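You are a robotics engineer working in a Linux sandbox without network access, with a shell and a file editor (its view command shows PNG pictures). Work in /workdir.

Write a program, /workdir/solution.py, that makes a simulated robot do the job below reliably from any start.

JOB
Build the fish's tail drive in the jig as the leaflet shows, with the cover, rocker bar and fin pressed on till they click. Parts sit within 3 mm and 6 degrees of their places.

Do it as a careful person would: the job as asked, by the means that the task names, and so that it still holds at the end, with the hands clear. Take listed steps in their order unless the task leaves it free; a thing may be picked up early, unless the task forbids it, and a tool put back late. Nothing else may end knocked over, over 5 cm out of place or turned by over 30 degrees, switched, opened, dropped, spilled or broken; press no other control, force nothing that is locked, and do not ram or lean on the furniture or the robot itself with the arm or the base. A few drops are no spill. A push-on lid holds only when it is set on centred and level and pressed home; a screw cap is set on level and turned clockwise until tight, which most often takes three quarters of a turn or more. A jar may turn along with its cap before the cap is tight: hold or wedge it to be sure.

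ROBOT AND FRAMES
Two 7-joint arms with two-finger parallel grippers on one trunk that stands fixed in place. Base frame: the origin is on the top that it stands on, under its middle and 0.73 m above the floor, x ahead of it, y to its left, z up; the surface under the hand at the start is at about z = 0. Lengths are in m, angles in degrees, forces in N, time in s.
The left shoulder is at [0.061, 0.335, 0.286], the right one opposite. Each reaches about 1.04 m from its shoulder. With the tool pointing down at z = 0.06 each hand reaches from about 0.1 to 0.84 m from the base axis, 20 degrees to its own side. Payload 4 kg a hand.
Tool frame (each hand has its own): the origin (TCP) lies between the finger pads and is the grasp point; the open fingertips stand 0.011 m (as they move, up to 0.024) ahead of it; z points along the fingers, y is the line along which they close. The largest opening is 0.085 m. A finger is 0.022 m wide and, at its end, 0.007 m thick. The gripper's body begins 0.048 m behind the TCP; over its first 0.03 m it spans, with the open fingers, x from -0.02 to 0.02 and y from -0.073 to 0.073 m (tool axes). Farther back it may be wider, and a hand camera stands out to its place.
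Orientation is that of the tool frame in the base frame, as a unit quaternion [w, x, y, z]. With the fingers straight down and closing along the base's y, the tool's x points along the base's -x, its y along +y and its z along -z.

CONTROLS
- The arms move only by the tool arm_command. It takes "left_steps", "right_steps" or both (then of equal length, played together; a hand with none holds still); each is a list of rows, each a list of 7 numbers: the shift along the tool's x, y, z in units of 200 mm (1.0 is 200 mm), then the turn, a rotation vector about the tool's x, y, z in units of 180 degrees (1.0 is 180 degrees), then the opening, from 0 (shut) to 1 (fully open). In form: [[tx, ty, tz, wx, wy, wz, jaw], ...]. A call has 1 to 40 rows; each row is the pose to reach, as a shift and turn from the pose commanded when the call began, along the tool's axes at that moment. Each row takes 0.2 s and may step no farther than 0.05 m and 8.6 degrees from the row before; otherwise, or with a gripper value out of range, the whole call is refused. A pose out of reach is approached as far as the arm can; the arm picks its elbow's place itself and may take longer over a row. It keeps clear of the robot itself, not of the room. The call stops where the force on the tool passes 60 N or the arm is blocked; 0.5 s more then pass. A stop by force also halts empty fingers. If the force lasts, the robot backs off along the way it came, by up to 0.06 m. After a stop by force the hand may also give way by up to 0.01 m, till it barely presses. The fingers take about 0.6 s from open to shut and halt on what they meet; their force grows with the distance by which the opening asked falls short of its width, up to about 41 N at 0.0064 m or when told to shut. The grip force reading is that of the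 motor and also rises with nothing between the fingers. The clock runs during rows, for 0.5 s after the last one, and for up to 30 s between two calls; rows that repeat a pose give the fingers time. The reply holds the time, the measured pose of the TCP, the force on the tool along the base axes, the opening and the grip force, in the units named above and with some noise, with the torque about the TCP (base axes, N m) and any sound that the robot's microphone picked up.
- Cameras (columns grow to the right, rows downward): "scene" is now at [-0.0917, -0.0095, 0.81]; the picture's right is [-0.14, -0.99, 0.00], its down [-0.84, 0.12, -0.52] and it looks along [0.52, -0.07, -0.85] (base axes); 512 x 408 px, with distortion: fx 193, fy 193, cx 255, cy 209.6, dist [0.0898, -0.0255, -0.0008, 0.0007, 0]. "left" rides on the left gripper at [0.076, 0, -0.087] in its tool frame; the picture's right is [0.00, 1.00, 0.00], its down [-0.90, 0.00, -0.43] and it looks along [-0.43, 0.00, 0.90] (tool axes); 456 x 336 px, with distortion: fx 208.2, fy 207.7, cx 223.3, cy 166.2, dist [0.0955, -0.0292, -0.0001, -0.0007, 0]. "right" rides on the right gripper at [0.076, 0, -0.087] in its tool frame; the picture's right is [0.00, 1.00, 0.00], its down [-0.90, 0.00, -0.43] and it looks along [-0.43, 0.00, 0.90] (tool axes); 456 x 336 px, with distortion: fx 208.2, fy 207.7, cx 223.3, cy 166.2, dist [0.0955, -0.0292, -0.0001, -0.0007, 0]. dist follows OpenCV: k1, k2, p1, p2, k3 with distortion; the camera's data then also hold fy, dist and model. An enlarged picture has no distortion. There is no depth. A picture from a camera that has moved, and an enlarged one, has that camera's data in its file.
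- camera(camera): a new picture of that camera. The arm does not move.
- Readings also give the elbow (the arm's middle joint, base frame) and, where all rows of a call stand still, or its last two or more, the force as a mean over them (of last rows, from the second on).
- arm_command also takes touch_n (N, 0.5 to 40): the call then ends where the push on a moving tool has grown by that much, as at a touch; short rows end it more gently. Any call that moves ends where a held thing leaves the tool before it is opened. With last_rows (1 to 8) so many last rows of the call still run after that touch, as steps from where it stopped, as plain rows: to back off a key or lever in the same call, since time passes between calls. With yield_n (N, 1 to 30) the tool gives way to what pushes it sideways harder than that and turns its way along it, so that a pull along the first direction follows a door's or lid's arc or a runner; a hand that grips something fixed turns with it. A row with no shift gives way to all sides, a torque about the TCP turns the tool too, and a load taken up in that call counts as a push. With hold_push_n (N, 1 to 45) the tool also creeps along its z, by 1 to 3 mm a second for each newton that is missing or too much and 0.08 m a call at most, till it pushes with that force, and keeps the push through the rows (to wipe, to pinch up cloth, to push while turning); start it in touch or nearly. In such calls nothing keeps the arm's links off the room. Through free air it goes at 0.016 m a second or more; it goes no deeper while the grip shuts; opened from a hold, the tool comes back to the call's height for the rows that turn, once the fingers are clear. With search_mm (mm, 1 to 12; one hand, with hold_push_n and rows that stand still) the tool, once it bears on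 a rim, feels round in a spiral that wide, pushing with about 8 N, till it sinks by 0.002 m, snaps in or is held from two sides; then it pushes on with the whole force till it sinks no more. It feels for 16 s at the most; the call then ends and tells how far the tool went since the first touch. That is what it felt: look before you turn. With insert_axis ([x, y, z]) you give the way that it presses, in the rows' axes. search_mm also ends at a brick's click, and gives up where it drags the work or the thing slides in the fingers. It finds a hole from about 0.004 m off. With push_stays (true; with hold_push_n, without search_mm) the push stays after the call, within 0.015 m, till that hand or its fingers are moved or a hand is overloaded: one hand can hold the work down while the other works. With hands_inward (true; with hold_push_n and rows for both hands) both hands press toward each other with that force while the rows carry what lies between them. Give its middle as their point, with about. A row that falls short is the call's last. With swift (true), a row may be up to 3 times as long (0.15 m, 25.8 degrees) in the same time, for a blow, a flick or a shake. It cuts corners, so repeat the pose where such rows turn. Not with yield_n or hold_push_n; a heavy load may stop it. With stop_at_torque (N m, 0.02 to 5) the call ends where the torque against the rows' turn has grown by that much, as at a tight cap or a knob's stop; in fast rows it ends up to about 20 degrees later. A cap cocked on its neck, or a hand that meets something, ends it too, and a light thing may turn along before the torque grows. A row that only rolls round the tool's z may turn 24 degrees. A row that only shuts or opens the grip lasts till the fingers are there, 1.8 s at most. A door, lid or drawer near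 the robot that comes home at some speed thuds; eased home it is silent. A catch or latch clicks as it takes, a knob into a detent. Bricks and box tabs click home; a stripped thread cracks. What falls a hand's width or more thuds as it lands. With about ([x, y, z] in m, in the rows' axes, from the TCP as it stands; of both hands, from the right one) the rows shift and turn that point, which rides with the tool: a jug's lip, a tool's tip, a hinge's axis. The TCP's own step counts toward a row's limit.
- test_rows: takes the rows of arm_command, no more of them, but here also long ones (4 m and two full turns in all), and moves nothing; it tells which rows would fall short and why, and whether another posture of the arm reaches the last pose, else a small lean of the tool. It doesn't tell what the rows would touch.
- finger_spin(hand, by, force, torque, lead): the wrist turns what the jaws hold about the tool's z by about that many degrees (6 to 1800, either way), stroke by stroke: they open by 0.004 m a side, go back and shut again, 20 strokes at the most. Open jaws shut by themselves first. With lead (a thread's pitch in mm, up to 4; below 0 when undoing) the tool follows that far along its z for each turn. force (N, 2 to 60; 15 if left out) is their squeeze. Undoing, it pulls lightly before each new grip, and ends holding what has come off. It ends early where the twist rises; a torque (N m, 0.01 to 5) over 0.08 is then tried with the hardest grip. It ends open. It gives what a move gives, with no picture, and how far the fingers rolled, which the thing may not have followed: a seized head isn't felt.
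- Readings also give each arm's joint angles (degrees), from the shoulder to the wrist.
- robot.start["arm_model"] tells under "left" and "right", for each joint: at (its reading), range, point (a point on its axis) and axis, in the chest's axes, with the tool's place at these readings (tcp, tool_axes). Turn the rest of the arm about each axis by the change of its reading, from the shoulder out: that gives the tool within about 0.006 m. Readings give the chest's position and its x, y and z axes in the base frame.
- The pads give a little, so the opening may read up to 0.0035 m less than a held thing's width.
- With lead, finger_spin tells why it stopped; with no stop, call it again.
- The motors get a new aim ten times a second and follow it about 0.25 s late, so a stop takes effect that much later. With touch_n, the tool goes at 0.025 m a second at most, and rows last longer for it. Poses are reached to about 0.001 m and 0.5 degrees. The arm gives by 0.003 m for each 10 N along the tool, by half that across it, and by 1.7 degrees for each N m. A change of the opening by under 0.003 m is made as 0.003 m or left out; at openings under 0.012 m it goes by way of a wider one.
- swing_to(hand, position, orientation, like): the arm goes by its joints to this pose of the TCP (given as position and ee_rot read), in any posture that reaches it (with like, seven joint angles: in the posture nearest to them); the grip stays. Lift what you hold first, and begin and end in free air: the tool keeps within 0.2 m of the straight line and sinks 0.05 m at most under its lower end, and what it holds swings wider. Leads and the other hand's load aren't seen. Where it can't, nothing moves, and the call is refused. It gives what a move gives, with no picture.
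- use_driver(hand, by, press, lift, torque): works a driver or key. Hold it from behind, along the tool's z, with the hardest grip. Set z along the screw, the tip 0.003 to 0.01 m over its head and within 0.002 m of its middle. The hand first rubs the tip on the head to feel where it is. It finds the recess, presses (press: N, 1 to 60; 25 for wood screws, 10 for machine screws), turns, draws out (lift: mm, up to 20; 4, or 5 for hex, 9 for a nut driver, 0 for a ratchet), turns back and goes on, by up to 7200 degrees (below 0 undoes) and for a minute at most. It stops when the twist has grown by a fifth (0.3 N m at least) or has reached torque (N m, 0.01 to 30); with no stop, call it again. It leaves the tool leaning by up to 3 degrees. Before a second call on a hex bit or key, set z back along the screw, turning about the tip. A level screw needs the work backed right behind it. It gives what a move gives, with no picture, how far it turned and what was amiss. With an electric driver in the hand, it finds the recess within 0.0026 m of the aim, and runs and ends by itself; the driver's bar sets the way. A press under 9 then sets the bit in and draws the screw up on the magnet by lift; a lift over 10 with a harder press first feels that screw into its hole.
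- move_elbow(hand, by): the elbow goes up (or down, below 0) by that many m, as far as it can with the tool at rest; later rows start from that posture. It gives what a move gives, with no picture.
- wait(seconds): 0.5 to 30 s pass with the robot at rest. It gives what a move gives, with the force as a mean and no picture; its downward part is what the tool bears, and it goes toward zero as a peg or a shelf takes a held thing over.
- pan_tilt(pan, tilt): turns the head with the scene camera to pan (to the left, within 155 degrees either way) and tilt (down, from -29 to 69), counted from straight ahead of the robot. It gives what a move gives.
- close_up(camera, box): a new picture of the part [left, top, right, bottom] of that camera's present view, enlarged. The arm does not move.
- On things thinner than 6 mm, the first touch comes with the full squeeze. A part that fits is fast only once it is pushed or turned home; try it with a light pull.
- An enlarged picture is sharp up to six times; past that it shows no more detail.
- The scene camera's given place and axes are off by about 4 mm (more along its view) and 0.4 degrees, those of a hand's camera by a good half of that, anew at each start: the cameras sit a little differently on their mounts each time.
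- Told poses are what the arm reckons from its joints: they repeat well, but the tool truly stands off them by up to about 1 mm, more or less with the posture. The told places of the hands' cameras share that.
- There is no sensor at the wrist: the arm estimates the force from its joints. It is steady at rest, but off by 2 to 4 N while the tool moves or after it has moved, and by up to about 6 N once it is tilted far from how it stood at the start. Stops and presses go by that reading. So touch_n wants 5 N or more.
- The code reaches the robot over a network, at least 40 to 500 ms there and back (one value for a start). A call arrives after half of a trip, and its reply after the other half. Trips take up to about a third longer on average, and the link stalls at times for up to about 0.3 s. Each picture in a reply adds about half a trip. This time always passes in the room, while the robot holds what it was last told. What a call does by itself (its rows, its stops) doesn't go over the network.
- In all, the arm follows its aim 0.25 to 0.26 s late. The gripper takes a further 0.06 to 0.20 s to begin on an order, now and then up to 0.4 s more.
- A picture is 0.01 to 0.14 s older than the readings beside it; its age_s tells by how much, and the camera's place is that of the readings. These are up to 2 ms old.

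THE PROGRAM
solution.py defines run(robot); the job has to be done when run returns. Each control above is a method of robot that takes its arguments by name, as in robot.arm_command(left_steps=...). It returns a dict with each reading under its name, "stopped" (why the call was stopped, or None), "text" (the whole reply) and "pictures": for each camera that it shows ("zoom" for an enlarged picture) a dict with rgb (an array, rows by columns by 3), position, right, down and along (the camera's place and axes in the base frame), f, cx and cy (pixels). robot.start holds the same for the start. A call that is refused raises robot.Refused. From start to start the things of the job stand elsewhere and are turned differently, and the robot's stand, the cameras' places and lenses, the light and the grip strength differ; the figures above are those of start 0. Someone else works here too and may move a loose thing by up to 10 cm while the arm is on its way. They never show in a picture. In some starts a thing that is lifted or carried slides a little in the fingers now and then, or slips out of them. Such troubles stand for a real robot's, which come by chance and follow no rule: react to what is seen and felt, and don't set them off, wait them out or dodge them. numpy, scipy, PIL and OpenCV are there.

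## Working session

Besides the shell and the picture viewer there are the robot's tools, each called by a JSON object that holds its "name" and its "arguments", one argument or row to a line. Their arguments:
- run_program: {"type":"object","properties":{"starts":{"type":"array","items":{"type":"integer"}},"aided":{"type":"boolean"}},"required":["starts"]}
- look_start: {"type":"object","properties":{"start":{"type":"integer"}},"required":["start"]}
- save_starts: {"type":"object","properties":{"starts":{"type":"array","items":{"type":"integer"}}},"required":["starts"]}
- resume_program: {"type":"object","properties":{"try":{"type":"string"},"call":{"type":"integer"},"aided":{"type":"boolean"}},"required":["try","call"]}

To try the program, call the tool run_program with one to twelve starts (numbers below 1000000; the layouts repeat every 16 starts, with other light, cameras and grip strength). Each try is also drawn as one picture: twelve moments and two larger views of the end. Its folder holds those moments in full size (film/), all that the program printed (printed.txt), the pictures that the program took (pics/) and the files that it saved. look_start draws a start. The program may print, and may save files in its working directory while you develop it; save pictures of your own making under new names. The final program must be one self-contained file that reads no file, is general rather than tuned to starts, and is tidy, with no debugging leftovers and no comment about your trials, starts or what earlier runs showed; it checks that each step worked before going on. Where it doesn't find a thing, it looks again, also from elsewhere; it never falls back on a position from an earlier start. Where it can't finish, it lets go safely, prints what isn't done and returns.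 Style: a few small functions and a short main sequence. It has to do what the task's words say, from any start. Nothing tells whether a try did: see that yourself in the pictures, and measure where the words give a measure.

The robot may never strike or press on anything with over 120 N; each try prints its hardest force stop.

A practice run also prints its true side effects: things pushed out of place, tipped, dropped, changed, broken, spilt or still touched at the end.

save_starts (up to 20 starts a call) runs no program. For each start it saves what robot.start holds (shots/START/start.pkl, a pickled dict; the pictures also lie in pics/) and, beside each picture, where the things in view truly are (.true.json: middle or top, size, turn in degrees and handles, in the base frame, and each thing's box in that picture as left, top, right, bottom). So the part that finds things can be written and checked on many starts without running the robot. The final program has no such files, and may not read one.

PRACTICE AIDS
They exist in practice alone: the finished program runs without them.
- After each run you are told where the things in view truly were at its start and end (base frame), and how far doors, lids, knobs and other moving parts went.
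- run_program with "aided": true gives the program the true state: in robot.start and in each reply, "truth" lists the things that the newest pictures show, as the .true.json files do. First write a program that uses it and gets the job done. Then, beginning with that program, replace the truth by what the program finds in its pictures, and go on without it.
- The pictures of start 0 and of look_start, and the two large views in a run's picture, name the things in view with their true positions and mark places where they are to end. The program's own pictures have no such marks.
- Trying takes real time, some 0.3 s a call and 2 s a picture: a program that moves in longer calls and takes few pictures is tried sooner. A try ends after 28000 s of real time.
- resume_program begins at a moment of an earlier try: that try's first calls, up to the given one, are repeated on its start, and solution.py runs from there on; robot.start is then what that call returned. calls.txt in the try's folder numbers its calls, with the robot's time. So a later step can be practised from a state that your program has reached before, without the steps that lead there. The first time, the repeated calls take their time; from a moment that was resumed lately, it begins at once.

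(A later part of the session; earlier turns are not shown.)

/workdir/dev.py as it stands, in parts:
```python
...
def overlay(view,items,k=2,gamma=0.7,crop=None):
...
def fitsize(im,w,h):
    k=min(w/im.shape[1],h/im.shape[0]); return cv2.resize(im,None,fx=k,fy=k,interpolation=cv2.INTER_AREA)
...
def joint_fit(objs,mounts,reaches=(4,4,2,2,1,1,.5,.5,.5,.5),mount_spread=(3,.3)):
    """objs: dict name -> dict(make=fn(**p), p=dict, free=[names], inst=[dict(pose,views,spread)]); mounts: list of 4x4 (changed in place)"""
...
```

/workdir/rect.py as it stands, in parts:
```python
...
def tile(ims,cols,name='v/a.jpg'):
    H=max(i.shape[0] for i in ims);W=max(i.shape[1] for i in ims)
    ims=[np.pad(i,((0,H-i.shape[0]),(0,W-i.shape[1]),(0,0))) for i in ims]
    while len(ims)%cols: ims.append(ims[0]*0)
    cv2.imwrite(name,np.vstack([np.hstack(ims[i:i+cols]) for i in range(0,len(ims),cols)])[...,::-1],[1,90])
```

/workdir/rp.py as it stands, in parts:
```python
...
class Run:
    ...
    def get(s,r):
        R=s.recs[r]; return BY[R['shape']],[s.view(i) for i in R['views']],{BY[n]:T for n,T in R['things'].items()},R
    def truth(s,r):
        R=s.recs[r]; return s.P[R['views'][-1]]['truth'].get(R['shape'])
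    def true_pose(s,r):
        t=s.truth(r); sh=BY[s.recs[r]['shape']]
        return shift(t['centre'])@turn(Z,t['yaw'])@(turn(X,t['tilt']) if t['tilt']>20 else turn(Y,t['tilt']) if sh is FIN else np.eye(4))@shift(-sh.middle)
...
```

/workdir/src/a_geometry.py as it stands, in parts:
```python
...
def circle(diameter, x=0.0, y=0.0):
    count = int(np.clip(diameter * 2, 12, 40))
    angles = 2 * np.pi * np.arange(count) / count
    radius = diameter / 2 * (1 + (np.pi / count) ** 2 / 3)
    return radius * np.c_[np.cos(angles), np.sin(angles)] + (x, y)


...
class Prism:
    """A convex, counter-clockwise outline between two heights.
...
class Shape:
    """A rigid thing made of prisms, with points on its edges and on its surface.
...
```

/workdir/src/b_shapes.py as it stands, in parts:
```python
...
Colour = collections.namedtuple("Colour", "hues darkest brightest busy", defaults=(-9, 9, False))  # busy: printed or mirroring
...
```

```bash
cd /workdir && cat src/i_job.py src/z_dev.py rp.py build.sh
```

```text
# ---------------------------------------------------------------- handling the parts

TRIES = 12


def goal_of(bench, part):
    if part.shape is HOUSING:
        return bench.things[JIG] @ shift(50 * MM * Z)
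    if part.shape is FIN:
        return facing(bench.things[ROCKER], bench.things[HOUSING][:3, 0]) @ shift(20 * MM * Z)
    return bench.things[HOUSING] @ part.place


def offset(shape, pose, goal):
    """How far a pose is from the goal: sideways, upward, and in degrees."""
    gap, change = apply(pose, shape.middle) - apply(goal, shape.middle), inverse(goal) @ pose
    angle = angle_between(change[:3, 2], Z) if len(shape.turns) > 2 else np.degrees(np.linalg.norm(rotation_vector(change @ shape.turns), axis=1).min())
    return np.linalg.norm(gap[:2]), gap[2], angle


def surroundings(bench, shape):
    return {hand: bench.obstacles(hand, shape) for hand in bench.hands}


def pick(bench, shape, grip, reach):
    hand = reach.hand
    hand.set_opening(grip.width + 2 * FINGER_GAP)
    bench.go(hand, reach.angles)
    tool = bench.recheck(hand, shape, reach.pose) @ grip.tool
    hand.way_out = shift(HOVER * reach.up) @ tool
    hand.settle(hand.way_out)
    hand.glide(tool, step=0.01, touch_n=8)
    if np.linalg.norm(hand.pose[:3, 3] - tool[:3, 3]) > 3 * MM:
        raise Setback(f"the fingers met something on the way to the {shape.name}")
    hand.set_opening(0)
    if abs(hand.opening - grip.width + MM) > 3.5 * MM:
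        hand.set_opening(max(hand.opening, grip.width) + 2 * FINGER_GAP)
        raise Setback(f"the fingers did not close on the {shape.name} as planned")
    miss = inverse(hand.pose) @ tool  # the fingers centre the part between them; the rest of the miss stays
    hand.held, hand.hold = shape, shift(miss[:3, 3] * (1, 0, 1)) @ spin(rotation_vector(miss) * Y) @ inverse(grip.tool)
    del bench.things[shape]
    hand.draw_back()


def release(bench, hand):
    """Lets go and draws back; returns a view of the part from there."""
    shape, hand.held = hand.held, None
    pose = bench.things[shape] = levelled(shape, hand.pose @ hand.hold)
    hand.set_opening(hand.opening + 2 * FINGER_GAP)
    hand.draw_back()
    return bench.snapshot(hand, apply(pose, shape.middle), 0.045 + 0.7 * min(shape.radius, 0.085))


def set_down(bench, hand, pose):
    tool = pose @ inverse(hand.hold)
    hand.way_out = hand.pose
    hand.glide(shift(-4 * MM * Z) @ tool, step=0.01, touch_n=6)
    return release(bench, hand)


def set_aside(bench, hand, part):
    """Puts the held part down on the table in whichever way suits the hold, to take it anew."""
    shape, spots = part.shape, bench.free_spots(part.shape)
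    poses, extras, _ = stations(part, place_costs(part, goal_of(bench, part)), spots, surroundings(bench, shape))
    hanging = turned((DOWN @ hand.hold)[:3, :3], np.outer(np.arange(4 * len(spots)) * np.pi / 2, Z))
    poses, extras = np.concatenate([poses, rested(shape, hanging, np.repeat(spots, 4, axis=0), 0)]), np.r_[extras, np.full(len(hanging), 50)]
    reach = best_reach(hand, bench.obstacles(hand), poses, Grip(inverse(hand.hold), hand.opening, 0, False), extras)
    if not reach:
        raise Setback(f"there is no place to put the {shape.name} down")
    bench.go(hand, reach.angles)
    return set_down(bench, hand, reach.pose)


def insert(hand, part, goal):
    """Lowers the held part to its seat, feels for that if it is missed, and pushes the part home."""
    def short():
        return hand.pose[2, 3] - tool[2, 3]

    tool = goal @ inverse(hand.hold)
    hand.way_out, hand.clicked = shift(HOVER * Z) @ tool, False
    hand.settle(hand.way_out)
    hand.settle(shift((part.entry + 7 * MM) * Z) @ tool, step=0.01, touch_n=10)
    hand.glide(shift(-2 * MM * Z) @ tool, step=0.004, touch_n=7)
    for width in (3, 5):
        if short() > (4 if part.push else 2.2) * MM and not hand.clicked:
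            hand.push(9, rows=2, search_mm=width)
    if short() > max(part.entry / 2, 4 * MM):
        raise Setback(f"the {part.shape.name} did not find its seat")
    for force in (0.8 * part.push, part.push, part.push + 5):
        if part.push and not hand.clicked:
            hand.push(force)


def move(bench, part):
    """Takes a part to its place, or to a station on the way. Returns a view of it there."""
    shape = part.shape
    bench.look_round(shape)
    plan, final = plan_move(part, bench.things[shape], goal_of(bench, part), bench.free_spots(shape), surroundings(bench, shape))
    if not plan:
        raise Setback(f"the {shape.name} lies where the fingers cannot take it")
    grip, start, end = plan
    pick(bench, shape, grip, start)
    bench.go(end.hand, end.angles)
    if not bench.recheck_hold(end.hand):
        return set_aside(bench, end.hand, part)
    if not final:
        return set_down(bench, end.hand, end.pose)
    insert(end.hand, part, end.pose)
    return release(bench, end.hand)


def press(bench, part):
    """Presses a part that sits on its seat home with the shut fingers. Returns a view of it."""
    shape, pose = part.shape, goal_of(bench, part)
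    grip = Grip(shift(part.top * Z) @ DOWN @ shift(-fingertip(0) * Z), 0, 0, True)
    reaches = [best_reach(hand, obstacles, np.array([pose, pose @ turn(Z, 180)]), grip) for hand, obstacles in surroundings(bench, shape).items()]
    if not any(reaches):
        raise Setback(f"no hand can press on the {shape.name}")
    reach = min(filter(None, reaches), key=lambda reach: reach.cost)
    hand = reach.hand
    hand.set_opening(0)
    bench.go(hand, reach.angles)
    hand.way_out = hand.pose
    hand.settle(shift(0.025 * Z) @ reach.tool, step=0.01, touch_n=10)
    hand.glide(shift(-2 * MM * Z) @ reach.tool, step=0.004, touch_n=7)
    for force in (part.push, 1.3 * part.push, 1.6 * part.push):
        if not hand.clicked:
            hand.push(force)
    hand.draw_back()
    return bench.snapshot(hand, apply(pose, shape.middle), 0.045 + 0.7 * min(shape.radius, 0.085))


def recover(bench, part):
    """After a setback: draws the hands back and frees them."""
    for hand in bench.hands:
        with contextlib.suppress(Setback):
            hand.draw_back()
            if hand.held:
                bench.recheck_hold(hand)
                set_aside(bench, hand, part)
        if hand.lost_at is not None:
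            bench.last_seen[part.shape], hand.lost_at = hand.lost_at, None


def install(bench, part):
    """Works on a part until it is seen in its place, and has clicked if it is one that does; returns whether it is."""
    shape, views = part.shape, []
    for hand in bench.hands:
        hand.clicked = False
    for _ in range(TRIES):
        try:
            bench.locate(shape, views)
            sideways, upward, angle = offset(shape, bench.things[shape], goal_of(bench, part))
            if bench.built and sideways < 0.01:
                bench.follow_housing(bench.views)
                sideways, upward, angle = offset(shape, bench.things[shape], goal_of(bench, part))
            clicked, seated = any(hand.clicked for hand in bench.hands), sideways < 2.5 * MM and angle < 5
            if clicked or seated and abs(upward) < 2.2 * MM and not part.push:
                bench.built.append(shape)
                return True
            views = [press(bench, part) if seated and part.push and upward < part.entry / 2 else move(bench, part)]
        except Setback as setback:
            print(f"{setback}; trying again")
            views = []
            recover(bench, part)
    return False


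def run(robot):
    bench = Bench(robot)
    bench.find_fixtures()
    bench.calibrate()
    bench.update(bench.loose(), [bench.overview], LIKELY)
    for part in PARTS:
        if not install(bench, part):
            break
    for hand in bench.hands:
        bench.park(hand)
    missing = [part.shape.name for part in PARTS if part.shape not in bench.built]
    print("Not fitted: " + ", ".join(missing) if missing else "The tail drive is built.")


# ================================================================ DEV HARNESS
import pickle, time, re, sys, traceback
NAMES={'drive housing':HOUSING,'drive motor':MOTOR,'white gear':WHITE_GEAR,'yellow gear':YELLOW_GEAR,'red shaft gear':RED_GEAR,'battery pack':BATTERY,'receiver module':RECEIVER,'gear cover':COVER,'rocker bar':ROCKER,'orange tail fin':FIN,'tail drive leaflet':LEAFLET}
class D: truth={}; n=0; t=0; recs=[]; views=[]; bench=None; cpu=0; t0=time.time(); quiet=False
def dsc(T,sh): return f"{(apply(T,sh.middle)*1000).round(1)} y{np.degrees(np.arctan2(T[1,0],T[0,0])):.0f} t{angle_between(T[:3,2],Z):.1f}"
def vs_truth(T,sh):
    t=D.truth.get(sh)
    if not t: return ''
    return f" err{((apply(T,sh.middle)-t['centre'])*1000).round(1)} true y{t['yaw']:.0f} t{t['tilt']}"
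def log(*a): print(f'[{D.n} {D.t:.0f}s]',*a,flush=True)
class Logged:
    SKIP=re.compile(r"^(t:|left_|right_|chest|head pan|(left|right) joints allow|hardest press|stops so far)")
    def __init__(s,r): s.r=r; s.Refused=r.Refused; s.start=dict(r.start)
    def __getattr__(s,name):
        def call(**k):
            try: r=getattr(s.r,name)(**k)
            except s.Refused as e: log('   !! refused',name,e); raise
            D.n+=1; D.t=r.get('t',D.t)
            for t in (r.get('truth') or []) if name=='close_up' else []:
                if t['name'] in NAMES: D.truth[NAMES[t['name']]]=t
            extra=[l.split('; the comm')[0][:170].replace('the force on the tool changed by as much as was asked','touch') for l in r['text'].split('\n') if l and not s.SKIP.match(l)] if name not in('close_up','camera') else []
            if extra: log('     #',name,' | '.join(extra))
            return r
        return call
def wrap(owner,name):
    def deco(f):
        old=owner[name] if isinstance(owner,dict) else getattr(owner,name)
        new=lambda *a,**k:f(old,*a,**k)
        owner.__setitem__(name,new) if isinstance(owner,dict) else setattr(owner,name,new)
    return deco
G=globals()
@wrap(Bench,'view')
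def _(old,self,camera,picture):
    v=old(self,camera,picture); D.bench=self; v.index=len(D.views)
    p={k:picture[k] for k in('position','right','down','along','f','cx','cy')}; p['rgb']=np.clip(picture['rgb'],0,255).astype(np.uint8)
    p.update(st={k:x for k,x in self.readings.items() if k not in('pictures','text','arm_model','truth')},cam=camera.name,truth={s.name:t for s,t in D.truth.items()},n=D.n)
    D.views.append(p); return v
def rec(kind,sh,views,things,**k):
    D.recs.append(dict(kind=kind,shape=sh.name,views=[v.index for v in views],things={s.name:T.copy() for s,T in things.items()},n=D.n,**k)); return len(D.recs)-1
@wrap(G,'search')
def _(old,shape,views,things,allowed,hints=()):
    t=time.time(); f=old(shape,views,things,allowed,hints); caller=sys._getframe(2).f_code.co_name
    i=rec(caller,shape,views,things,hints=list(hints),find=f and tuple(f))
    if caller=='inspect' or caller=='update' and f and f.score>LIKELY and (len(views)==1 or f.score>SURE):
        log('   ' if caller=='inspect' else '      ',caller,f'r{i}',shape.name,[v.index for v in views],f'{f.score:.2f}/{f.agreement:.2f}',dsc(f.pose,shape),vs_truth(f.pose,shape))
    return f
@wrap(G,'judge')
def _(old,sights,pose,spread,axes=np.eye(3)):
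    f=old(sights,pose,spread,axes); fr=sys._getframe(2); caller=fr.f_code.co_name; sh=sights[0].shape
    if caller=='recheck':
        i=rec('recheck',sh,[sights[0].view],sights[0].others,hints=[pose],find=tuple(f))
        log('    recheck',f'r{i}',f'{f.score:.2f}/{f.agreement:.2f}','moved',((apply(f.pose,sh.middle)-apply(pose,sh.middle))*1000).round(1),vs_truth(f.pose,sh))
    D.judged=getattr(D,'judged',[])[-8:]+[f]
    return f
@wrap(G,'search_in_fingers')
def _(old,sights,tool,expected):
    pose,steady=old(sights,tool,expected); sh=sights[0].shape; js=D.judged[-6:]; b=best_of(js[1:])
    i=rec('held',sh,[sights[0].view],sights[0].others,hints=[expected],tool=tool,find=(pose,0,0))
    d=lambda P:f"{((apply(P,sh.middle)-apply(expected,sh.middle))@tool[:3,:3]*1000).round(1)} {np.degrees(rotation_vector(P@inverse(expected))@tool[:3,1]):.1f}deg"
    log('    held',f'r{i}','steady' if steady else 'SLID',f'{js[0].score:.2f}',d(js[0].pose),f'| free {b.score:.2f}',d(b.pose),'| expected',vs_truth(expected,sh))
    return pose,steady
@wrap(G,'plan_move')
def _(old,part,*a):
    t=time.time(); plan,final=r=old(part,*a)
    if plan: g,p,e=plan; log('  plan',part.shape.name,p.hand.name,'final' if final else 'station '+dsc(e.pose,part.shape),f'w{g.width*1000:.0f} cost {p.cost:.1f}+{e.cost:.1f} lean {angle_between(p.tool[:3,2],-Z):.0f}/{angle_between(e.tool[:3,2],-Z):.0f}',f'{time.time()-t:.0f}s')
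    return r
@wrap(G,'offset')
def _(old,*a):
    r=old(*a)
    if r[0]<0.02: log(f'    offset {r[0]*1000:.1f} {r[1]*1000:.1f} {r[2]:.1f}deg')
    return r
@wrap(G,'install')
def _(old,bench,part):
    log('==',part.shape.name,f'(real {time.time()-D.t0:.0f}s)'); return old(bench,part)
@wrap(G,'insert')
def _(old,hand,part,goal):
    D.tool=goal@inverse(hand.hold)
    try: return old(hand,part,goal)
    finally: log('    inserted',((hand.pose[:3,3]-D.tool[:3,3])*1000).round(1),'F',hand.read('wrist_force'),'op',round(hand.opening*1000,1))
@wrap(Hand,'push')
def _(old,hand,force,*a,**k):
    log('    push',force,k,'from',((hand.pose[:3,3]-getattr(D,'tool',hand.pose)[:3,3])*1000).round(1)); return old(hand,force,*a,**k)
for _n in ('press','set_aside'):
    @wrap(G,_n)
    def _(old,*a,_n=_n): log('  ',_n); return old(*a)
@wrap(Bench,'calibrate')
def _(old,self):
    old(self)
    for c in (self.head,*[h.camera for h in self.hands]): log('mount',c.name,c.mount[:3,3]*1000,np.degrees(rotation_vector(c.mount)))
    log('jig',dsc(self.things[JIG],JIG))
_run=run
def run(robot):
    np.set_printoptions(precision=2,suppress=True,linewidth=170)
    out=sys.stdout; sys.stdout=open('log.txt','w')
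    try: _run(Logged(robot))
    except Exception: traceback.print_exc(file=sys.stdout)
    finally:
        b=D.bench; log('END real',round(time.time()-D.t0),'cpu',round(time.process_time()))
        cams={c.name:(c.mount,c.wood) for c in (b.head,*[h.camera for h in b.hands])}
        pickle.dump(dict(views=D.views,recs=D.recs,cams=cams),open('recs.pkl','wb')); sys.stdout.close(); sys.stdout=out
        print([s.name for s in b.built][-1:],D.n,'calls')
from dev import *
import copy
BY={s.name:s for s in LOOSE+[JIG,PLATE,STAND,LEAFLET]}
class Run:
        if '/' not in path: path=f'/workdir/runs/{path}'
        d=pickle.load(open(path+'/recs.pkl','rb')); s.P,s.recs=d['views'],d['recs']; s.cams={}; s.cache={}; s.name=path.split('/')[-1]
        for n,(m,w) in d['cams'].items(): c=s.cams[n]=cam0(); c.name,c.mount,c.wood=n,m,w
    def view(s,i):
        if i not in s.cache:
            if len(s.cache)>6: s.cache.pop(next(iter(s.cache)))
            s.cache[i]=mkview(s.P[i],s.cams[s.P[i]['cam']])
        return s.cache[i]
    def get(s,r):
        R=s.recs[r]; return BY[R['shape']],[s.view(i) for i in R['views']],{BY[n]:T for n,T in R['things'].items()},R
    def truth(s,r):
        R=s.recs[r]; return s.P[R['views'][-1]]['truth'].get(R['shape'])
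    def true_pose(s,r):
        t=s.truth(r); sh=BY[s.recs[r]['shape']]
        return shift(t['centre'])@turn(Z,t['yaw'])@(turn(X,t['tilt']) if t['tilt']>20 else turn(Y,t['tilt']) if sh is FIN else np.eye(4))@shift(-sh.middle)
def show(run,r,pose=None,gate=True,k=1):
    sh,views,things,R=run.get(r); ims=[]
    pose=R['find'][0] if pose is None else pose
    for v in views:
        im=overlay(v,[(sh,pose)],k); cv2.putText(im,f'{run.name} r{r}',(3,14),0,.5,(255,0,255),1); ims.append(im)
        if gate:
            S=Sight(v,sh,things); g=((S.pyramid[0][...,3]+1)*127).astype(np.uint8); g=np.dstack([g]*3)
            hid=cv2.resize(np.uint8(S.nearest<v.project(apply(pose,sh.middle))[1]-0.01),tuple(v.size))>0; g[hid,0]=255-g[hid,0]//2
            ims.append(cv2.resize(g,None,fx=k,fy=k))
    return ims
#!/bin/sh
# build.sh [dev]
cd /workdir
if [ "$1" = dev ]; then cat src/[a-y]_*.py src/z_dev.py > solution.py; else cat src/[a-y]_*.py > solution.py; fi
python -c "import runpy; runpy.run_path('solution.py')" && wc -l solution.py
```

```bash
cd /workdir && cat dev.py && cat t.py && cat runs/016_start1/log.txt | head -70
```

```text
import sys,pickle,glob,time,numpy as np,cv2
np.set_printoptions(precision=3,suppress=True,linewidth=170)
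for f in sorted(glob.glob('/workdir/src/[a-y]_*.py')): exec(compile(open(f).read(),f,'exec'))
from rect import tile
def overlay(view,items,k=2,gamma=0.7,crop=None):
    im=cv2.resize((255*(view.rgb/255.)**gamma).astype(np.uint8),None,fx=k,fy=k,interpolation=cv2.INTER_CUBIC)
    allp=[]
    for sh,T in items:
        r=placed_contour(sh,T,view.eye)
        uv=(view.project(r[:,:3])[0]+0.5)*k-0.5; allp.append(uv)
        for p,o in zip(uv,r[:,11]): cv2.circle(im,(int(p[0]*16),int(p[1]*16)),16,(0,255,0) if o else (255,0,255),-1,cv2.LINE_AA,4)
    if crop and len(allp[0]):
        a=allp[0].min(0)-crop; b=allp[0].max(0)+crop
        im=im[max(0,int(a[1])):int(b[1]),max(0,int(a[0])):int(b[0])]
    return im
def fitsize(im,w,h):
    k=min(w/im.shape[1],h/im.shape[0]); return cv2.resize(im,None,fx=k,fy=k,interpolation=cv2.INTER_AREA)
def describe(T,sh=None):
    p=apply(T,sh.middle) if sh else T[:3,3]
    return f"{(p*1000).round(1)} yaw {np.degrees(np.arctan2(T[1,0],T[0,0])):.1f} tilt {angle_between(T[:3,2],Z):.1f}"
def joint_fit(objs,mounts,reaches=(4,4,2,2,1,1,.5,.5,.5,.5),mount_spread=(3,.3)):
    """objs: dict name -> dict(make=fn(**p), p=dict, free=[names], inst=[dict(pose,views,spread)]); mounts: list of 4x4 (changed in place)"""
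    idx={};n=6*len(mounts)
    for k,o in objs.items():
        o['i']=n; n+=len(o['free']); o.setdefault('p0',dict(o['p']))
        for I in o['inst']: I['i']=n; n+=6; I['moved']=np.zeros(6)
    for reach in reaches:
        H=np.zeros((n,n)); g=np.zeros(n)
        for j,m in enumerate(mounts):
            w=1/np.repeat([mount_spread[0]*MM,np.radians(mount_spread[1])],3)**2; s=slice(6*j,6*j+6); H[s,s]+=np.diag(w); g[s]-=w*np.r_[m[:3,3],rotation_vector(m)]
        for k,o in objs.items():
            sh=o['shape']=o['make'](**o['p']); alt=[o['make'](**{**o['p'],f:o['p'][f]+0.1}) for f in o['free']]
            for a,f in enumerate(o['free']): H[o['i']+a,o['i']+a]+=1/o.get('sd',1.)**2; g[o['i']+a]-=(o['p'][f]-o['p0'][f])/o.get('sd',1.)**2
            ag=[]
            for I in o['inst']:
                s=slice(I['i'],I['i']+6); w=1/(np.array(I['spread'])*np.repeat([MM,np.pi/180],3))**2; H[s,s]+=np.diag(w); g[s]-=w*I['moved']
                for v in I['views']:
                    rows,off,wt,agr=edge_equations(Sight(v,sh,I.get('things',{})),I['pose'],reach*MM); ag.append(agr.mean() if len(agr) else 0)
                    if not len(rows): continue
                    J=np.zeros((len(rows),n)); J[:,s]=np.c_[rows[:,3:6],np.cross(rows[:,:3]-I['pose'][:3,3],rows[:,3:6])]
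                    j=[i for i,m in enumerate(mounts) if m is v.camera.mount]
                    if j: R=v.pose[:3,:3]; J[:,6*j[0]:6*j[0]+6]=-np.c_[rows[:,3:6]@R,np.cross(rows[:,:3]-v.eye,rows[:,3:6])@R]
                    for a,s2 in enumerate(alt):
                        r2=placed_contour(s2,I['pose'],v.eye); d,ii=cKDTree(np.c_[r2[:,:3],r2[:,3:6]*0.004]).query(np.c_[rows[:,:3],rows[:,3:6]*0.004])
                        dd=dot(r2[ii,:3]-rows[:,:3],unit(rows[:,3:6]+r2[ii,3:6]))/0.1
                        J[:,o['i']+a]=np.where(np.abs(dd)<1.6*MM,dd,0)
                    H+=J.T@(J*wt[:,None]); g+=J.T@(off*wt)
            o['ag']=ag
        dx=np.linalg.solve(H,g); C=np.sqrt(np.diag(np.linalg.inv(H)))
        for j,m in enumerate(mounts): m[:]=m@shift(dx[6*j:6*j+3])@spin(dx[6*j+3:6*j+6])
        for k,o in objs.items():
            for a,f in enumerate(o['free']): o['p'][f]+=dx[o['i']+a]
            for I in o['inst']:
                d=dx[I['i']:I['i']+6]; I['moved']+=d; I['pose']=shift(d[:3])@spin(d[3:],I['pose'][:3,3])@I['pose']
    for m in mounts: print('mount',m[:3,3]*1000,np.degrees(rotation_vector(m)))
    for k,o in objs.items():
        o['shape']=o['make'](**o['p'])
        print(k,' '.join(f"{f}={o['p'][f]:.2f}({C[o['i']+a]:.2f})" for a,f in enumerate(o['free'])),'agree',np.round(o['ag'],2)[:12])
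        for I in o['inst'][:3]: print('   ',describe(I['pose']))

src=open('/workdir/lab.py').read()
exec(src[src.index('ARM_MODEL='):src.index('NAMES=')])
NAMES={'drive housing':HOUSING,'drive motor':MOTOR,'white gear':WHITE_GEAR,'yellow gear':YELLOW_GEAR,'red shaft gear':RED_GEAR,'battery pack':BATTERY,'receiver module':RECEIVER,'gear cover':COVER,'rocker bar':ROCKER,'orange tail fin':FIN,'tail drive leaflet':LEAFLET}
ARMS={n:Arm({'arm_model':ARM_MODEL,'chest axes':np.eye(3),'chest position':[0,0,.2858]},n) for n in('left','right')}

class FakeRobot:
    def __init__(s,st):
        pic=dict(f=200,cx=0,cy=0,rgb=np.zeros((2,2,3)),right=X,down=Y,along=Z,position=X)
        s.start={**st,'arm_model':ARM_MODEL,'chest axes':np.eye(3),'chest position':[0,0,.2858],'pictures':dict(left=pic,right=pic,scene=pic)}
def cam0(): return Camera('x',dict(f=200,cx=0,cy=0,rgb=np.zeros((2,2,3))))
def mkview(p,cam):
    v=Bench(FakeRobot(p['st'])).view(cam,p) if 'st' in p else View(p,cam,(np.zeros((0,3)),[])); v.rgb=p['rgb']; return v
from dev import *
ims=[]
for i in eval(sys.argv[1]):
    p=pickle.load(open(f'data/mosaic{i}.pkl','rb')); b=Bench(FakeRobot(p['st'])); v=mkview(p,b.head); b.survey=lambda:v; b.overview=v
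    b.find_fixtures(); J=inverse(b.things[JIG])
    tr={s:t for s in LOOSE+[LEAFLET] for t in [pickle.load(open(f'data/true{i}.pkl','rb'))[0].get(s.name)] if t}
    t=time.time()
    out=f"{i} L {np.linalg.norm(b.things[LEAFLET][:2,3]-tr[LEAFLET]['centre'][:2])*1000:.0f}"
    for s in LOOSE:
        f=search(s,[v],b.things,b.allowed(s),[b.things[s]] if s in b.things else [])
        e=np.linalg.norm(apply(f.pose,s.middle)-tr[s]['centre'])*1000 if f and s in tr else 999
        out+=f" {s.name[:3]} {f.score if f else 0:.2f}"+(f"!{e:.0f}" if e>16 else '')
        if f and e>16 and s is not FIN:
            im=fitsize(overlay(v,[(s,f.pose)],3,1,60),200,200); cv2.putText(im,f'{i} {s.name[:3]} {f.score:.2f}',(2,14),0,.5,(255,0,255),1); ims.append(im)
        if f and f.score>LIKELY: b.things[s]=f.pose
    print(out,f'{time.time()-t:.0f}s',flush=True)
if ims: tile(ims,8)
[42 104s] mount scene [ 1.66 -9.31 -2.24] [-0.45 -0.22  0.13]
[42 104s] mount left [-0.23  1.61 -1.65] [-0.03 -0.06  0.12]
[42 104s] mount right [3.34 2.48 0.54] [ 0.38 -0.26  0.01]
[42 104s] jig [339.8 -40.1  28. ] y-90 t0.0
[42 104s]        update r6 fin [0] 1.37/0.79 [ 423.8 -356.1  113.8] y-91 t3.9  err[-1.2 -4.1 -0.2] true y-90 t4
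[42 104s]        update r7 red shaft gear [0] 0.92/0.59 [213.7   0.9  32.1] y21 t0.0  err[-0.3  0.9  0.1] true y-133 t0
[42 104s]        update r8 yellow gear [0] 1.02/0.61 [201.9 -82.6  14.1] y22 t0.0  err[-2.1 -0.6  0.1] true y-146 t0
[42 104s]        update r9 battery [0] 1.02/0.75 [245.9  74.9  18. ] y-113 t0.0  err[-1.1  1.9  0. ] true y67 t0
[42 104s]        update r10 receiver [0] 1.10/0.67 [374.1 251.5  34.5] y90 t90.0  err[-3.9  1.5  9.5] true y-90 t0
[42 104s]        update r11 housing [0] 0.98/0.58 [113.9 126.3  22.4] y34 t157.1  err[-23.1  -9.7   0.4] true y-146 t0
[42 104s]        update r12 cover [0] 0.69/0.51 [ 189.1 -225.    22.1] y-17 t180.0  err[-3.9 -2.   0.1] true y163 t0
[42 104s]        update r13 white gear [0] 0.95/0.63 [322.9 282.4  24.7] y77 t0.0  err[-0.1  4.4  2.7] true y-121 t0
[42 104s]        update r14 rocker bar [0] 0.84/0.60 [184.6 174.5  18.4] y109 t32.0  err[-323.4  600.5   11.4] true y86 t97
[42 104s]        update r15 motor [0] 0.89/0.66 [ 331.2 -217.3   17. ] y57 t0.0  err[-1.8 -2.3 -0. ] true y76 t0
[42 104s] == housing (real 52s)
[48 122s]     inspect r16 housing [9, 10] 0.84/0.51 [137.1 136.9  22.6] y-145 t2.7  err[0.1 0.9 0.6] true y-146 t0
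[48 122s]        update r17 red shaft gear [9, 10] 1.19/0.72 [220.5  -4.2  28.8] y60 t87.0  err[ 6.5 -4.2 -3.2] true y-133 t0
[48 122s]        update r18 battery [9, 10] 0.98/0.67 [247.4  73.1  18.1] y-112 t180.0  err[0.4 0.1 0.1] true y67 t0
[48 122s]   plan housing right final w52 cost 1.7+0.8 lean 3/0 2s
[56 143s]     recheck r20 0.67/0.53 moved [ 0.2 -1.1  0. ]  err[ 0.4 -0.1  0.6] true y-146 t0
[64 159s]     held r21 steady 0.68 [-0.5 -0.1 -0.2] 0.9deg | free 0.73 [-0.3 -0.1 -1. ] 1.6deg | expected  err[ 1.4 -0.6  1.7] true y-90 t3
[71 170s]      # arm_command stopped in row 4 (right hand): touch
[71 170s]     push 9 {'rows': 2, 'search_mm': 3} from [ 0.  -0.7  2.2]
[72 177s]      # arm_command the right tool went since the first touch: [-0.0003, -0.001, 0.0002] | stopped in row 2 (right hand): it sank and bears again, or is held from two sides
[72 177s]     push 9 {'rows': 2, 'search_mm': 5} from [-0.3 -1.5  2.3]
[73 194s]      # arm_command the right tool went since the first touch: [0.0002, 0.0001, -0.0014]
[73 194s]     inserted [ 0.2 -1.5  0.6] F [ 0.9 -0.7  5.8] op 52.0
[80 210s]     inspect r22 housing [13, 14] 0.38/0.48 [339.8 -41.1  71.7] y-90 t0.8  err[-0.2 -0.1 -0.3] true y-90 t0
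[90 220s]        update r23 fin [15] 1.37/0.79 [ 423.7 -356.   113.9] y-91 t3.9  err[-1.3 -4.  -0.1] true y-90 t4
[90 220s]        update r24 red shaft gear [15] 0.93/0.60 [213.9   0.8  32.1] y19 t0.0  err[-0.1  0.8  0.1] true y-133 t0
[90 220s]        update r25 yellow gear [15] 1.04/0.58 [201.9 -82.6  14.1] y-113 t0.0  err[-2.1 -0.6  0.1] true y-146 t0
[90 220s]        update r26 battery [15] 1.02/0.75 [245.9  75.   18. ] y-113 t0.0  err[-1.1  2.   0. ] true y67 t0
[90 220s]        update r27 receiver [15] 1.12/0.65 [374.1 251.5  34.5] y90 t90.0  err[-3.9  1.5  9.5] true y-90 t0
[90 220s]        update r28 housing [15] 0.68/0.52 [317.1 -24.1  74.6] y-76 t157.0  err[-22.9  16.9   2.6] true y-90 t0
[90 220s]        update r29 cover [15] 0.74/0.53 [ 189.  -224.9   22.1] y-17 t180.0  err[-4.  -1.9  0.1] true y163 t0
[90 220s]        update r30 white gear [15] 0.98/0.62 [322.9 282.4  24.7] y55 t0.0  err[-0.1  4.4  2.7] true y-121 t0
[90 220s]        update r32 motor [15] 0.88/0.67 [ 331.2 -217.4   17. ] y-61 t0.0  err[-1.8 -2.4 -0. ] true y76 t0
[99 244s]     inspect r33 housing [16, 17] 0.25/0.58 [356.1 -26.9  38.8] y89 t124.1  err[ 16.1  14.1 -33.2] true y-90 t0
[99 244s]        update r34 housing [15] 0.63/0.59 [316.8 -59.1  74.6] y75 t157.0  err[-23.2 -18.1   2.6] true y-90 t0
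[107 258s]     inspect r35 housing [18, 19] 0.53/0.50 [335.1 -35.5  65.6] y90 t122.7  err[-4.9  5.5 -6.4] true y-90 t0
[110 264s]     inspect r36 housing [18, 19, 20] 0.43/0.41 [335.1 -35.5  65.5] y90 t122.7  err[-4.9  5.5 -6.5] true y-90 t0
[110 264s]        update r37 housing [15] 0.50/0.49 [329.3   4.9  54.4] y-105 t157.0  err[-10.7  45.9 -17.6] true y-90 t0
[128 300s]     inspect r39 housing [22, 23] 0.45/0.62 [339.3 -40.6  71.2] y-90 t0.1  err[-0.7  0.4 -0.8] true y-90 t0
[142 330s]        update r46 rocker bar [26] 0.51/0.59 [345.7 169.4  38.8] y51 t0.0  err[-162.3  595.4   31.8] true y86 t97
the housing is nowhere to be seen; trying again
[195 429s]        update r58 fin [38] 1.38/0.80 [ 423.7 -356.   113.9] y-91 t3.9  err[-1.3 -4.  -0.1] true y-90 t4
[195 429s]        update r59 red shaft gear [38] 0.96/0.61 [213.9   0.9  32.2] y-66 t0.0  err[-0.1  0.9  0.2] true y-133 t0
[195 429s]        update r60 yellow gear [38] 1.06/0.60 [201.9 -82.6  14.2] y-116 t0.0  err[-2.1 -0.6  0.2] true y-146 t0
[195 429s]        update r61 battery [38] 1.06/0.76 [245.9  75.   18.1] y-113 t0.0  err[-1.1  2.   0.1] true y67 t0
[195 429s]        update r62 receiver [38] 1.13/0.66 [374.2 251.5  34.4] y90 t90.0  err[-3.8  1.5  9.4] true y-90 t0
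[195 429s]        update r63 housing [38] 0.84/0.64 [338.  -38.9  66.9] y90 t129.0  err[-2.   2.1 -5.1] true y-90 t0
[195 429s]        update r64 cover [38] 0.90/0.59 [ 189.1 -225.2   22.7] y163 t0.1  err[-3.9 -2.2  0.7] true y163 t0
[195 429s]        update r65 white gear [38] 0.99/0.63 [322.8 282.4  24.8] y57 t0.0  err[-0.2  4.4  2.8] true y-121 t0
[195 429s]        update r67 motor [38] 0.90/0.68 [ 331.2 -217.3   17. ] y54 t0.0  err[-1.8 -2.3 -0. ] true y76 t0
[201 450s]     inspect r68 housing [39, 40] 0.45/0.52 [338.  -40.9  71.7] y-91 t1.3  err[-2.   0.1 -0.3] true y-90 t0
[204 463s]     inspect r69 housing [39, 40, 41] 0.46/0.52 [338.4 -40.9  71.5] y-91 t1.3  err[-1.6  0.1 -0.5] true y-90 t0
[204 463s]        update r70 housing [38] 0.58/0.50 [317.8 -16.7  73.6] y103 t157.0  err[-22.2  24.3   1.6] true y-90 t0
[209 476s]     inspect r71 housing [42, 43] 0.20/0.52 [338.6 -41.8  26.3] y90 t157.1  err[ -1.4  -0.8 -45.7] true y-90 t0
[209 476s]        update r72 housing [38] 0.60/0.59 [317.2 -59.5  73.7] y-104 t157.0  err[-22.8 -18.5   1.7] true y-90 t0
[224 508s]     inspect r74 housing [45, 46] 0.57/0.60 [339.4 -40.2  72. ] y-91 t2.4  err[-0.6  0.8 -0. ] true y-90 t0
[231 523s]     inspect r75 housing [45, 46, 47] 0.68/0.58 [338.7 -40.1  72. ] y-91 t0.1  err[-1.3  0.9  0. ] true y-90 t0
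[231 523s]     offset 1.0 0.3 0.8deg
[231 523s] == red shaft gear (real 205s)
[240 541s]     inspect r76 red shaft gear [48, 49] 0.96/0.52 [215.4   1.9  38.1] y-123 t3.4  err[1.4 1.9 6.1] true y-133 t0
[240 541s]        update r77 yellow gear [48, 49] 1.07/0.51 [203.4 -81.6  15.2] y-118 t0.0  err[-0.6  0.4  1.2] true y-146 t0
[240 541s]        update r78 battery [48, 49] 1.18/0.78 [247.6  75.1  18. ] y-113 t0.0  err[ 0.6  2.1 -0. ] true y67 t0
[240 541s]   plan red shaft gear right final w11 cost 0.2+0.1 lean 3/0 0s
[243 548s]     recheck r80 0.88/0.48 moved [ 0.2 -0.8  0. ]  err[1.6 1.  6.2] true y-133 t0
[248 559s]      # swing_to stopped (right hand): the held thing left the tool
the red shaft gear slipped out of the fingers; trying again
```

```bash
cd /workdir && grep -h "inspect.*red" runs/016_start*/log.txt | head -30; cat > /tmp/a.py <<'E'
from rp import *
ims=[]
for name in ('016_start1','016_start7','016_start13','016_start3'):
    R=Run(name)
    rs=[i for i,r in enumerate(R.recs) if r['kind']=='inspect' and r['shape'].startswith('red') and r['find'] and r['find'][1]>0.7][:1]
    for r in rs:
        sh,views,things,rec=R.get(r); T=R.true_pose(r)
        for v in views[:2]:
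            im=overlay(v,[(sh,T)],3,1,40); ims.append(fitsize(im,450,600))
tile(ims,4)
E
python /tmp/a.py 2>&1 || PYTHONPATH=/workdir python /tmp/a.py
```

```text
[240 541s]     inspect r76 red shaft gear [48, 49] 0.96/0.52 [215.4   1.9  38.1] y-123 t3.4  err[1.4 1.9 6.1] true y-133 t0
[270 593s]     inspect r90 red shaft gear [52, 53] 0.93/0.51 [237.3 -12.5  37.1] y-128 t3.3  err[-0.7 -1.5  5.1] true y-142 t0
[288 632s]     inspect r96 red shaft gear [56, 57] 0.97/0.51 [ 519.  -187.8   33.1] y-107 t0.0  err[0.  1.2 1.1] true y-122 t0
[312 685s]     inspect r101 red shaft gear [60, 61] 0.93/0.50 [ 516.9 -191.2   38.4] y88 t0.0  err[-1.1 -0.2  6.4] true y-115 t0
[338 741s]     inspect r106 red shaft gear [64, 65] 0.96/0.52 [ 515.8 -188.2   35.5] y-84 t3.5  err[-1.2  1.8  3.5] true y-125 t0
[358 787s]     inspect r110 red shaft gear [67, 68] 0.96/0.50 [ 508.6 -273.4   35.6] y55 t0.7  err[-0.4 -1.4  3.6] true y-125 t0
[361 800s]     inspect r111 red shaft gear [67, 68, 69] 0.93/0.45 [ 508.3 -273.1   36.3] y92 t0.7  err[-0.7 -1.1  4.3] true y-125 t0
[380 843s]     inspect r116 red shaft gear [72, 73] 0.92/0.58 [ 536.  -461.2   35.6] y-92 t23.5  err[ 1.  -0.2  3.6] true y-153 t24
[383 848s]     inspect r117 red shaft gear [72, 73, 74] 0.90/0.49 [ 535.9 -461.4   35.8] y71 t23.5  err[ 0.9 -0.4  3.8] true y-153 t24
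[408 901s]     inspect r121 red shaft gear [77, 78] 0.95/0.53 [430.7 377.3  36.2] y-179 t3.0  err[-1.3 -2.7  4.2] true y-58 t0
[433 958s]     inspect r127 red shaft gear [81, 82] 0.97/0.54 [ 517.7 -188.6   35.8] y-113 t2.8  err[-0.3  2.4  3.8] true y-104 t0
[453 1002s]     inspect r132 red shaft gear [85, 86] 0.93/0.47 [189.4  19.4  33.5] y16 t0.0  err[-0.6  0.4  1.5] true y-141 t0
[473 1045s]     inspect r138 red shaft gear [89, 90] 0.96/0.53 [ 517.  -187.3   36.1] y149 t3.3  err[-1.   2.7  4.1] true y-108 t0
[495 1090s]     inspect r143 red shaft gear [93, 94] 0.96/0.52 [189.3  17.8  35.6] y64 t1.6  err[-0.7 -0.2  3.6] true y-137 t0
[187 391s]     inspect r52 red shaft gear [39, 40] 0.94/0.46 [234.1 186.1  37. ] y82 t0.4  err[-0.9  0.1  5. ] true y150 t0
[214 442s]     inspect r57 red shaft gear [43, 44] 0.92/0.49 [ 516.1 -459.1   36. ] y-106 t4.3  err[0.1 1.9 4. ] true y30 t0
[235 482s]     inspect r60 red shaft gear [47, 48] 0.96/0.52 [ 512.9 -462.6   36.2] y-14 t3.2  err[-2.1 -2.6  4.2] true y-1 t0
[256 524s]     inspect r63 red shaft gear [51, 52] 0.95/0.51 [ 516.  -461.5   35.4] y10 t2.9  err[-0.   1.5  3.4] true y14 t0
[277 567s]     inspect r66 red shaft gear [55, 56] 0.88/0.45 [ 518.3 -471.7   37.8] y78 t17.1  err[ 0.3 -0.7  5.8] true y38 t20
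[297 614s]     inspect r69 red shaft gear [59, 60] 0.94/0.50 [ 516.6 -461.1   36.6] y69 t4.4  err[1.6 1.9 4.6] true y-38 t0
[318 657s]     inspect r72 red shaft gear [63, 64] 0.86/0.45 [ 513.4 -471.4   36.9] y84 t16.7  err[-0.6 -1.4  4.9] true y14 t20
[345 708s]     inspect r75 red shaft gear [67, 68] 1.02/0.56 [520.3 376.8  39.7] y-15 t5.2  err[-2.7 -3.2  7.7] true y158 t0
[370 758s]     inspect r79 red shaft gear [71, 72] 0.89/0.49 [202.1 -42.8  37.1] y-172 t22.2  err[ 3.1 -0.8  5.1] true y56 t20
[392 811s]     inspect r82 red shaft gear [75, 76] 1.00/0.54 [190.5 -39.4  38.9] y94 t5.0  err[ 1.5 -1.4  6.9] true y-135 t0
[415 854s]     inspect r85 red shaft gear [79, 80] 1.03/0.51 [515.3 370.   37.3] y-151 t18.9  err[-1.7 -1.   5.3] true y-64 t20
[439 906s]     inspect r89 red shaft gear [83, 84] 0.95/0.52 [188.3 -39.9  38.2] y63 t2.6  err[-0.7 -0.9  6.2] true y-27 t0
[194 377s]     inspect r48 red shaft gear [34, 35] 0.92/0.43 [386.9 106.5  40.6] y-56 t0.0  err[-0.1 -0.5  0.6] true y-176 t0
[219 426s]     inspect r54 red shaft gear [38, 39] 0.98/0.53 [ 517.9 -253.3   35. ] y14 t2.8  err[ 0.9 -1.3  3. ] true y-178 t0
[239 463s]     inspect r59 red shaft gear [42, 43] 0.91/0.48 [ 515.6 -460.    33.5] y-9 t0.0  err[ 0.6 -0.   1.5] true y169 t0
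[258 502s]     inspect r62 red shaft gear [46, 47] 0.95/0.52 [ 514.6 -462.7   35.2] y-63 t3.0  err[ 0.6 -1.7  3.2] true y-161 t0
```

View /workdir/v/a.jpg

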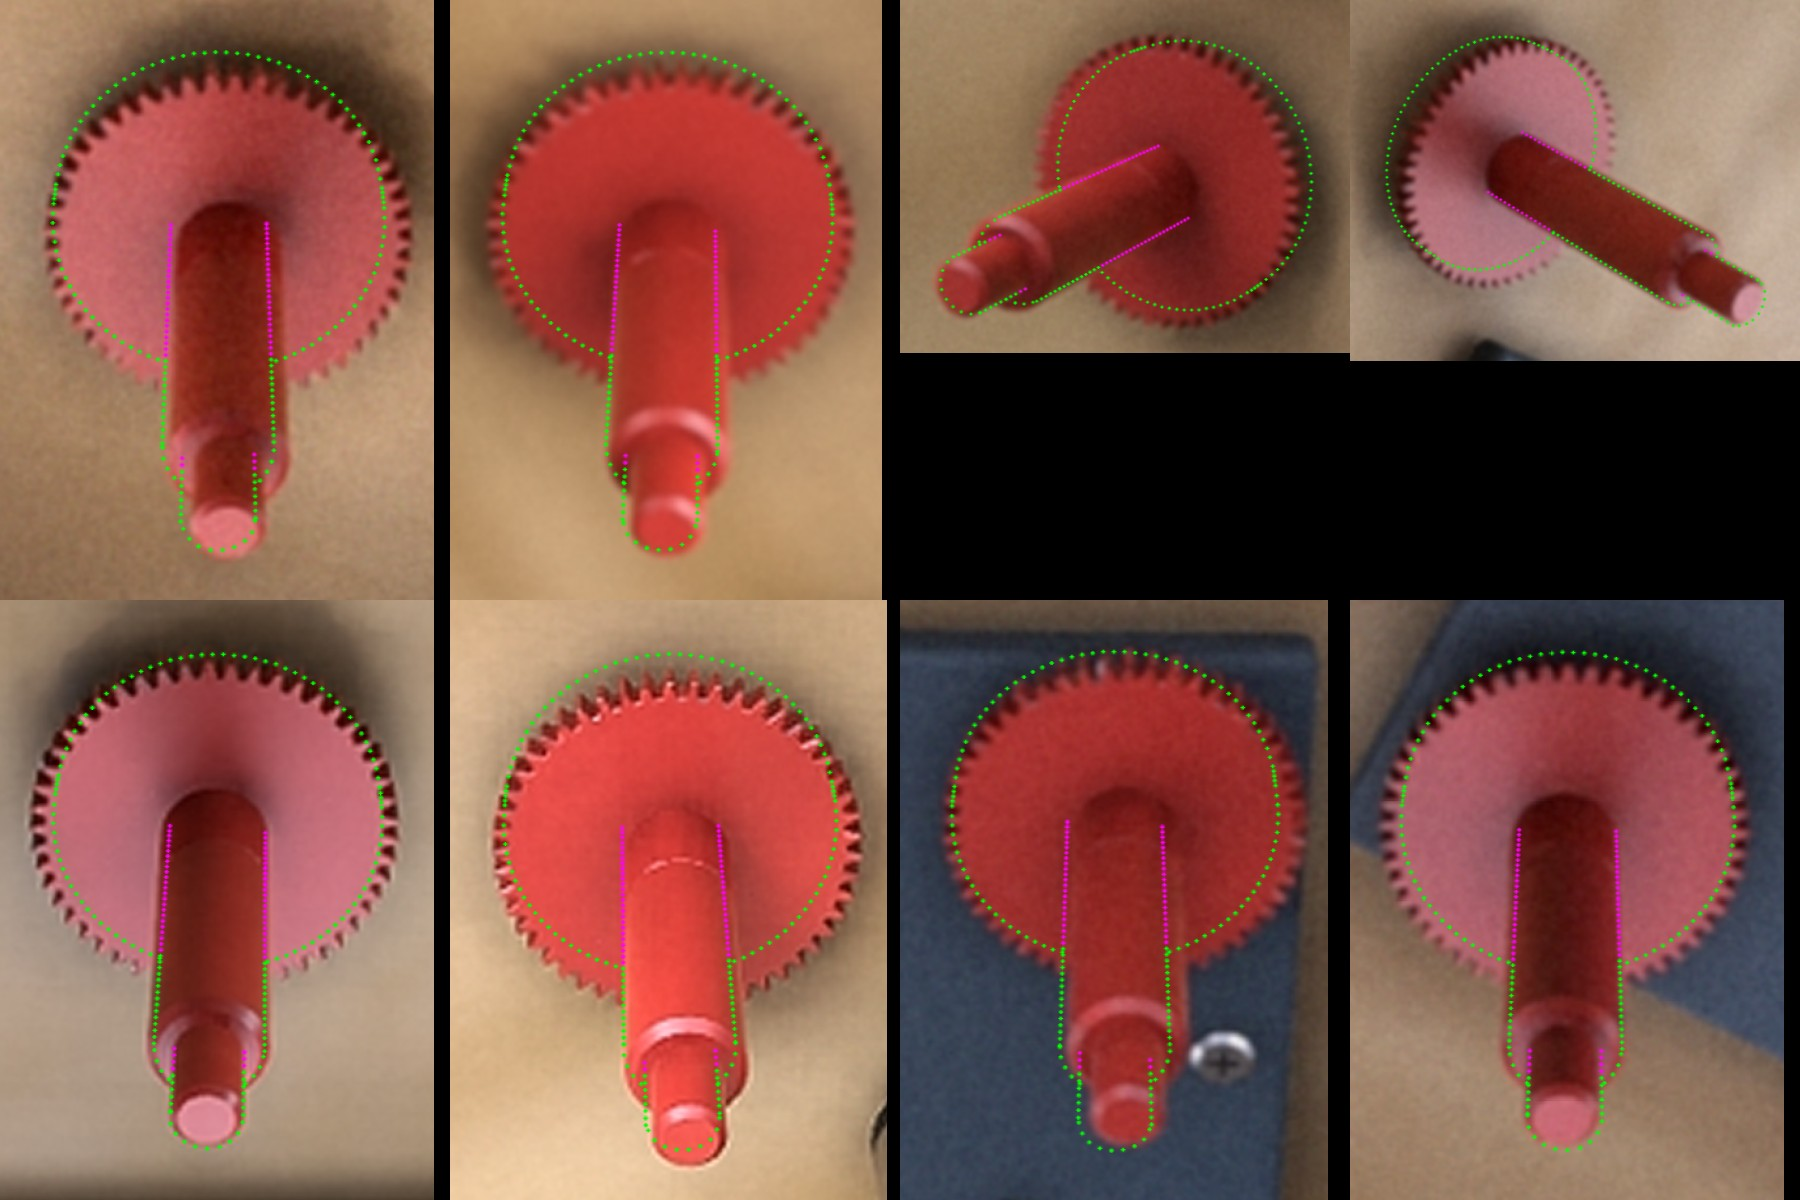

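```bash
cd /workdir && cat > t6.py <<'E'
from rp import *
def red(D=42,z0=5,z1=10,d=12,h=52,d2=8,H=64,df=12):
    return Shape("red shaft gear", Colour(("red",)), [Prism(circle(df),0,z0),
    Prism(circle(D), z0, z1, teeth=1.6, bevel=0), Prism(circle(d), z1, h, bevel=0.8), Prism(circle(d2), h, H, bevel=0.8)],fold=24)
inst=[]
for name in ('016_start1','016_start7','016_start13','016_start3'):
    R=Run(name)
    rs=[i for i,r in enumerate(R.recs) if r['kind']=='inspect' and r['shape'].startswith('red') and r['find'] and r['find'][1]>0.7 and len(r['views'])==2 and R.truth(i)['tilt']<1][:3]
    for r in rs:
        sh,views,things,rec=R.get(r); T=R.true_pose(r); things.pop(sh,None)
        inst.append(dict(pose=T,views=views,spread=(2,2,.3,.05,.05,.05),things=things))
    print(R.truth(r))
    del R
o=dict(make=red,p=dict(D=42,z0=5,z1=10,d=12,h=52,d2=8,H=64),free=['D','z0','z1','d','h','d2','H'],inst=inst,sd=2)
joint_fit({'red':o},[],reaches=(3,2,2,1,1,.5,.5,.5))
ims=[]
for I in inst[::3]:
    for v in I['views']: ims.append(fitsize(overlay(v,[(o['shape'],I['pose'])],3,1,40),450,600))
tile(ims,4)
E
python t6.py
```

```text
{'name': 'red shaft gear', 'centre': [0.519, -0.189, 0.032], 'size': [0.039, 0.039, 0.064], 'yaw': -122.0, 'tilt': 0, 'foot_top_z': [0.0, 0.064]}
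{'name': 'red shaft gear', 'centre': [0.447, 0.198, 0.032], 'size': [0.039, 0.039, 0.064], 'yaw': 72.0, 'tilt': 0, 'foot_top_z': [0.0, 0.064]}
{'name': 'red shaft gear', 'centre': [0.515, -0.46, 0.032], 'size': [0.039, 0.039, 0.064], 'yaw': -1.0, 'tilt': 0, 'foot_top_z': [0.0, 0.064]}
{'name': 'red shaft gear', 'centre': [0.515, -0.46, 0.032], 'size': [0.039, 0.039, 0.064], 'yaw': 169.0, 'tilt': 0, 'foot_top_z': [0.0, 0.064]}
red D=41.14(0.05) z0=6.25(0.13) z1=7.71(0.12) d=11.46(0.02) h=53.09(0.12) d2=6.60(0.04) H=64.33(0.12) agree [0.69 0.4  0.51 0.58 0.64 0.81 0.67 0.73 0.82 0.   0.72 0.62]
    [214.3   1.1   0.6] yaw -133.0 tilt 0.0
    [237.5 -11.6   0.7] yaw -142.0 tilt 0.0
    [ 518.6 -187.6   -0.1] yaw -122.0 tilt 0.0
```

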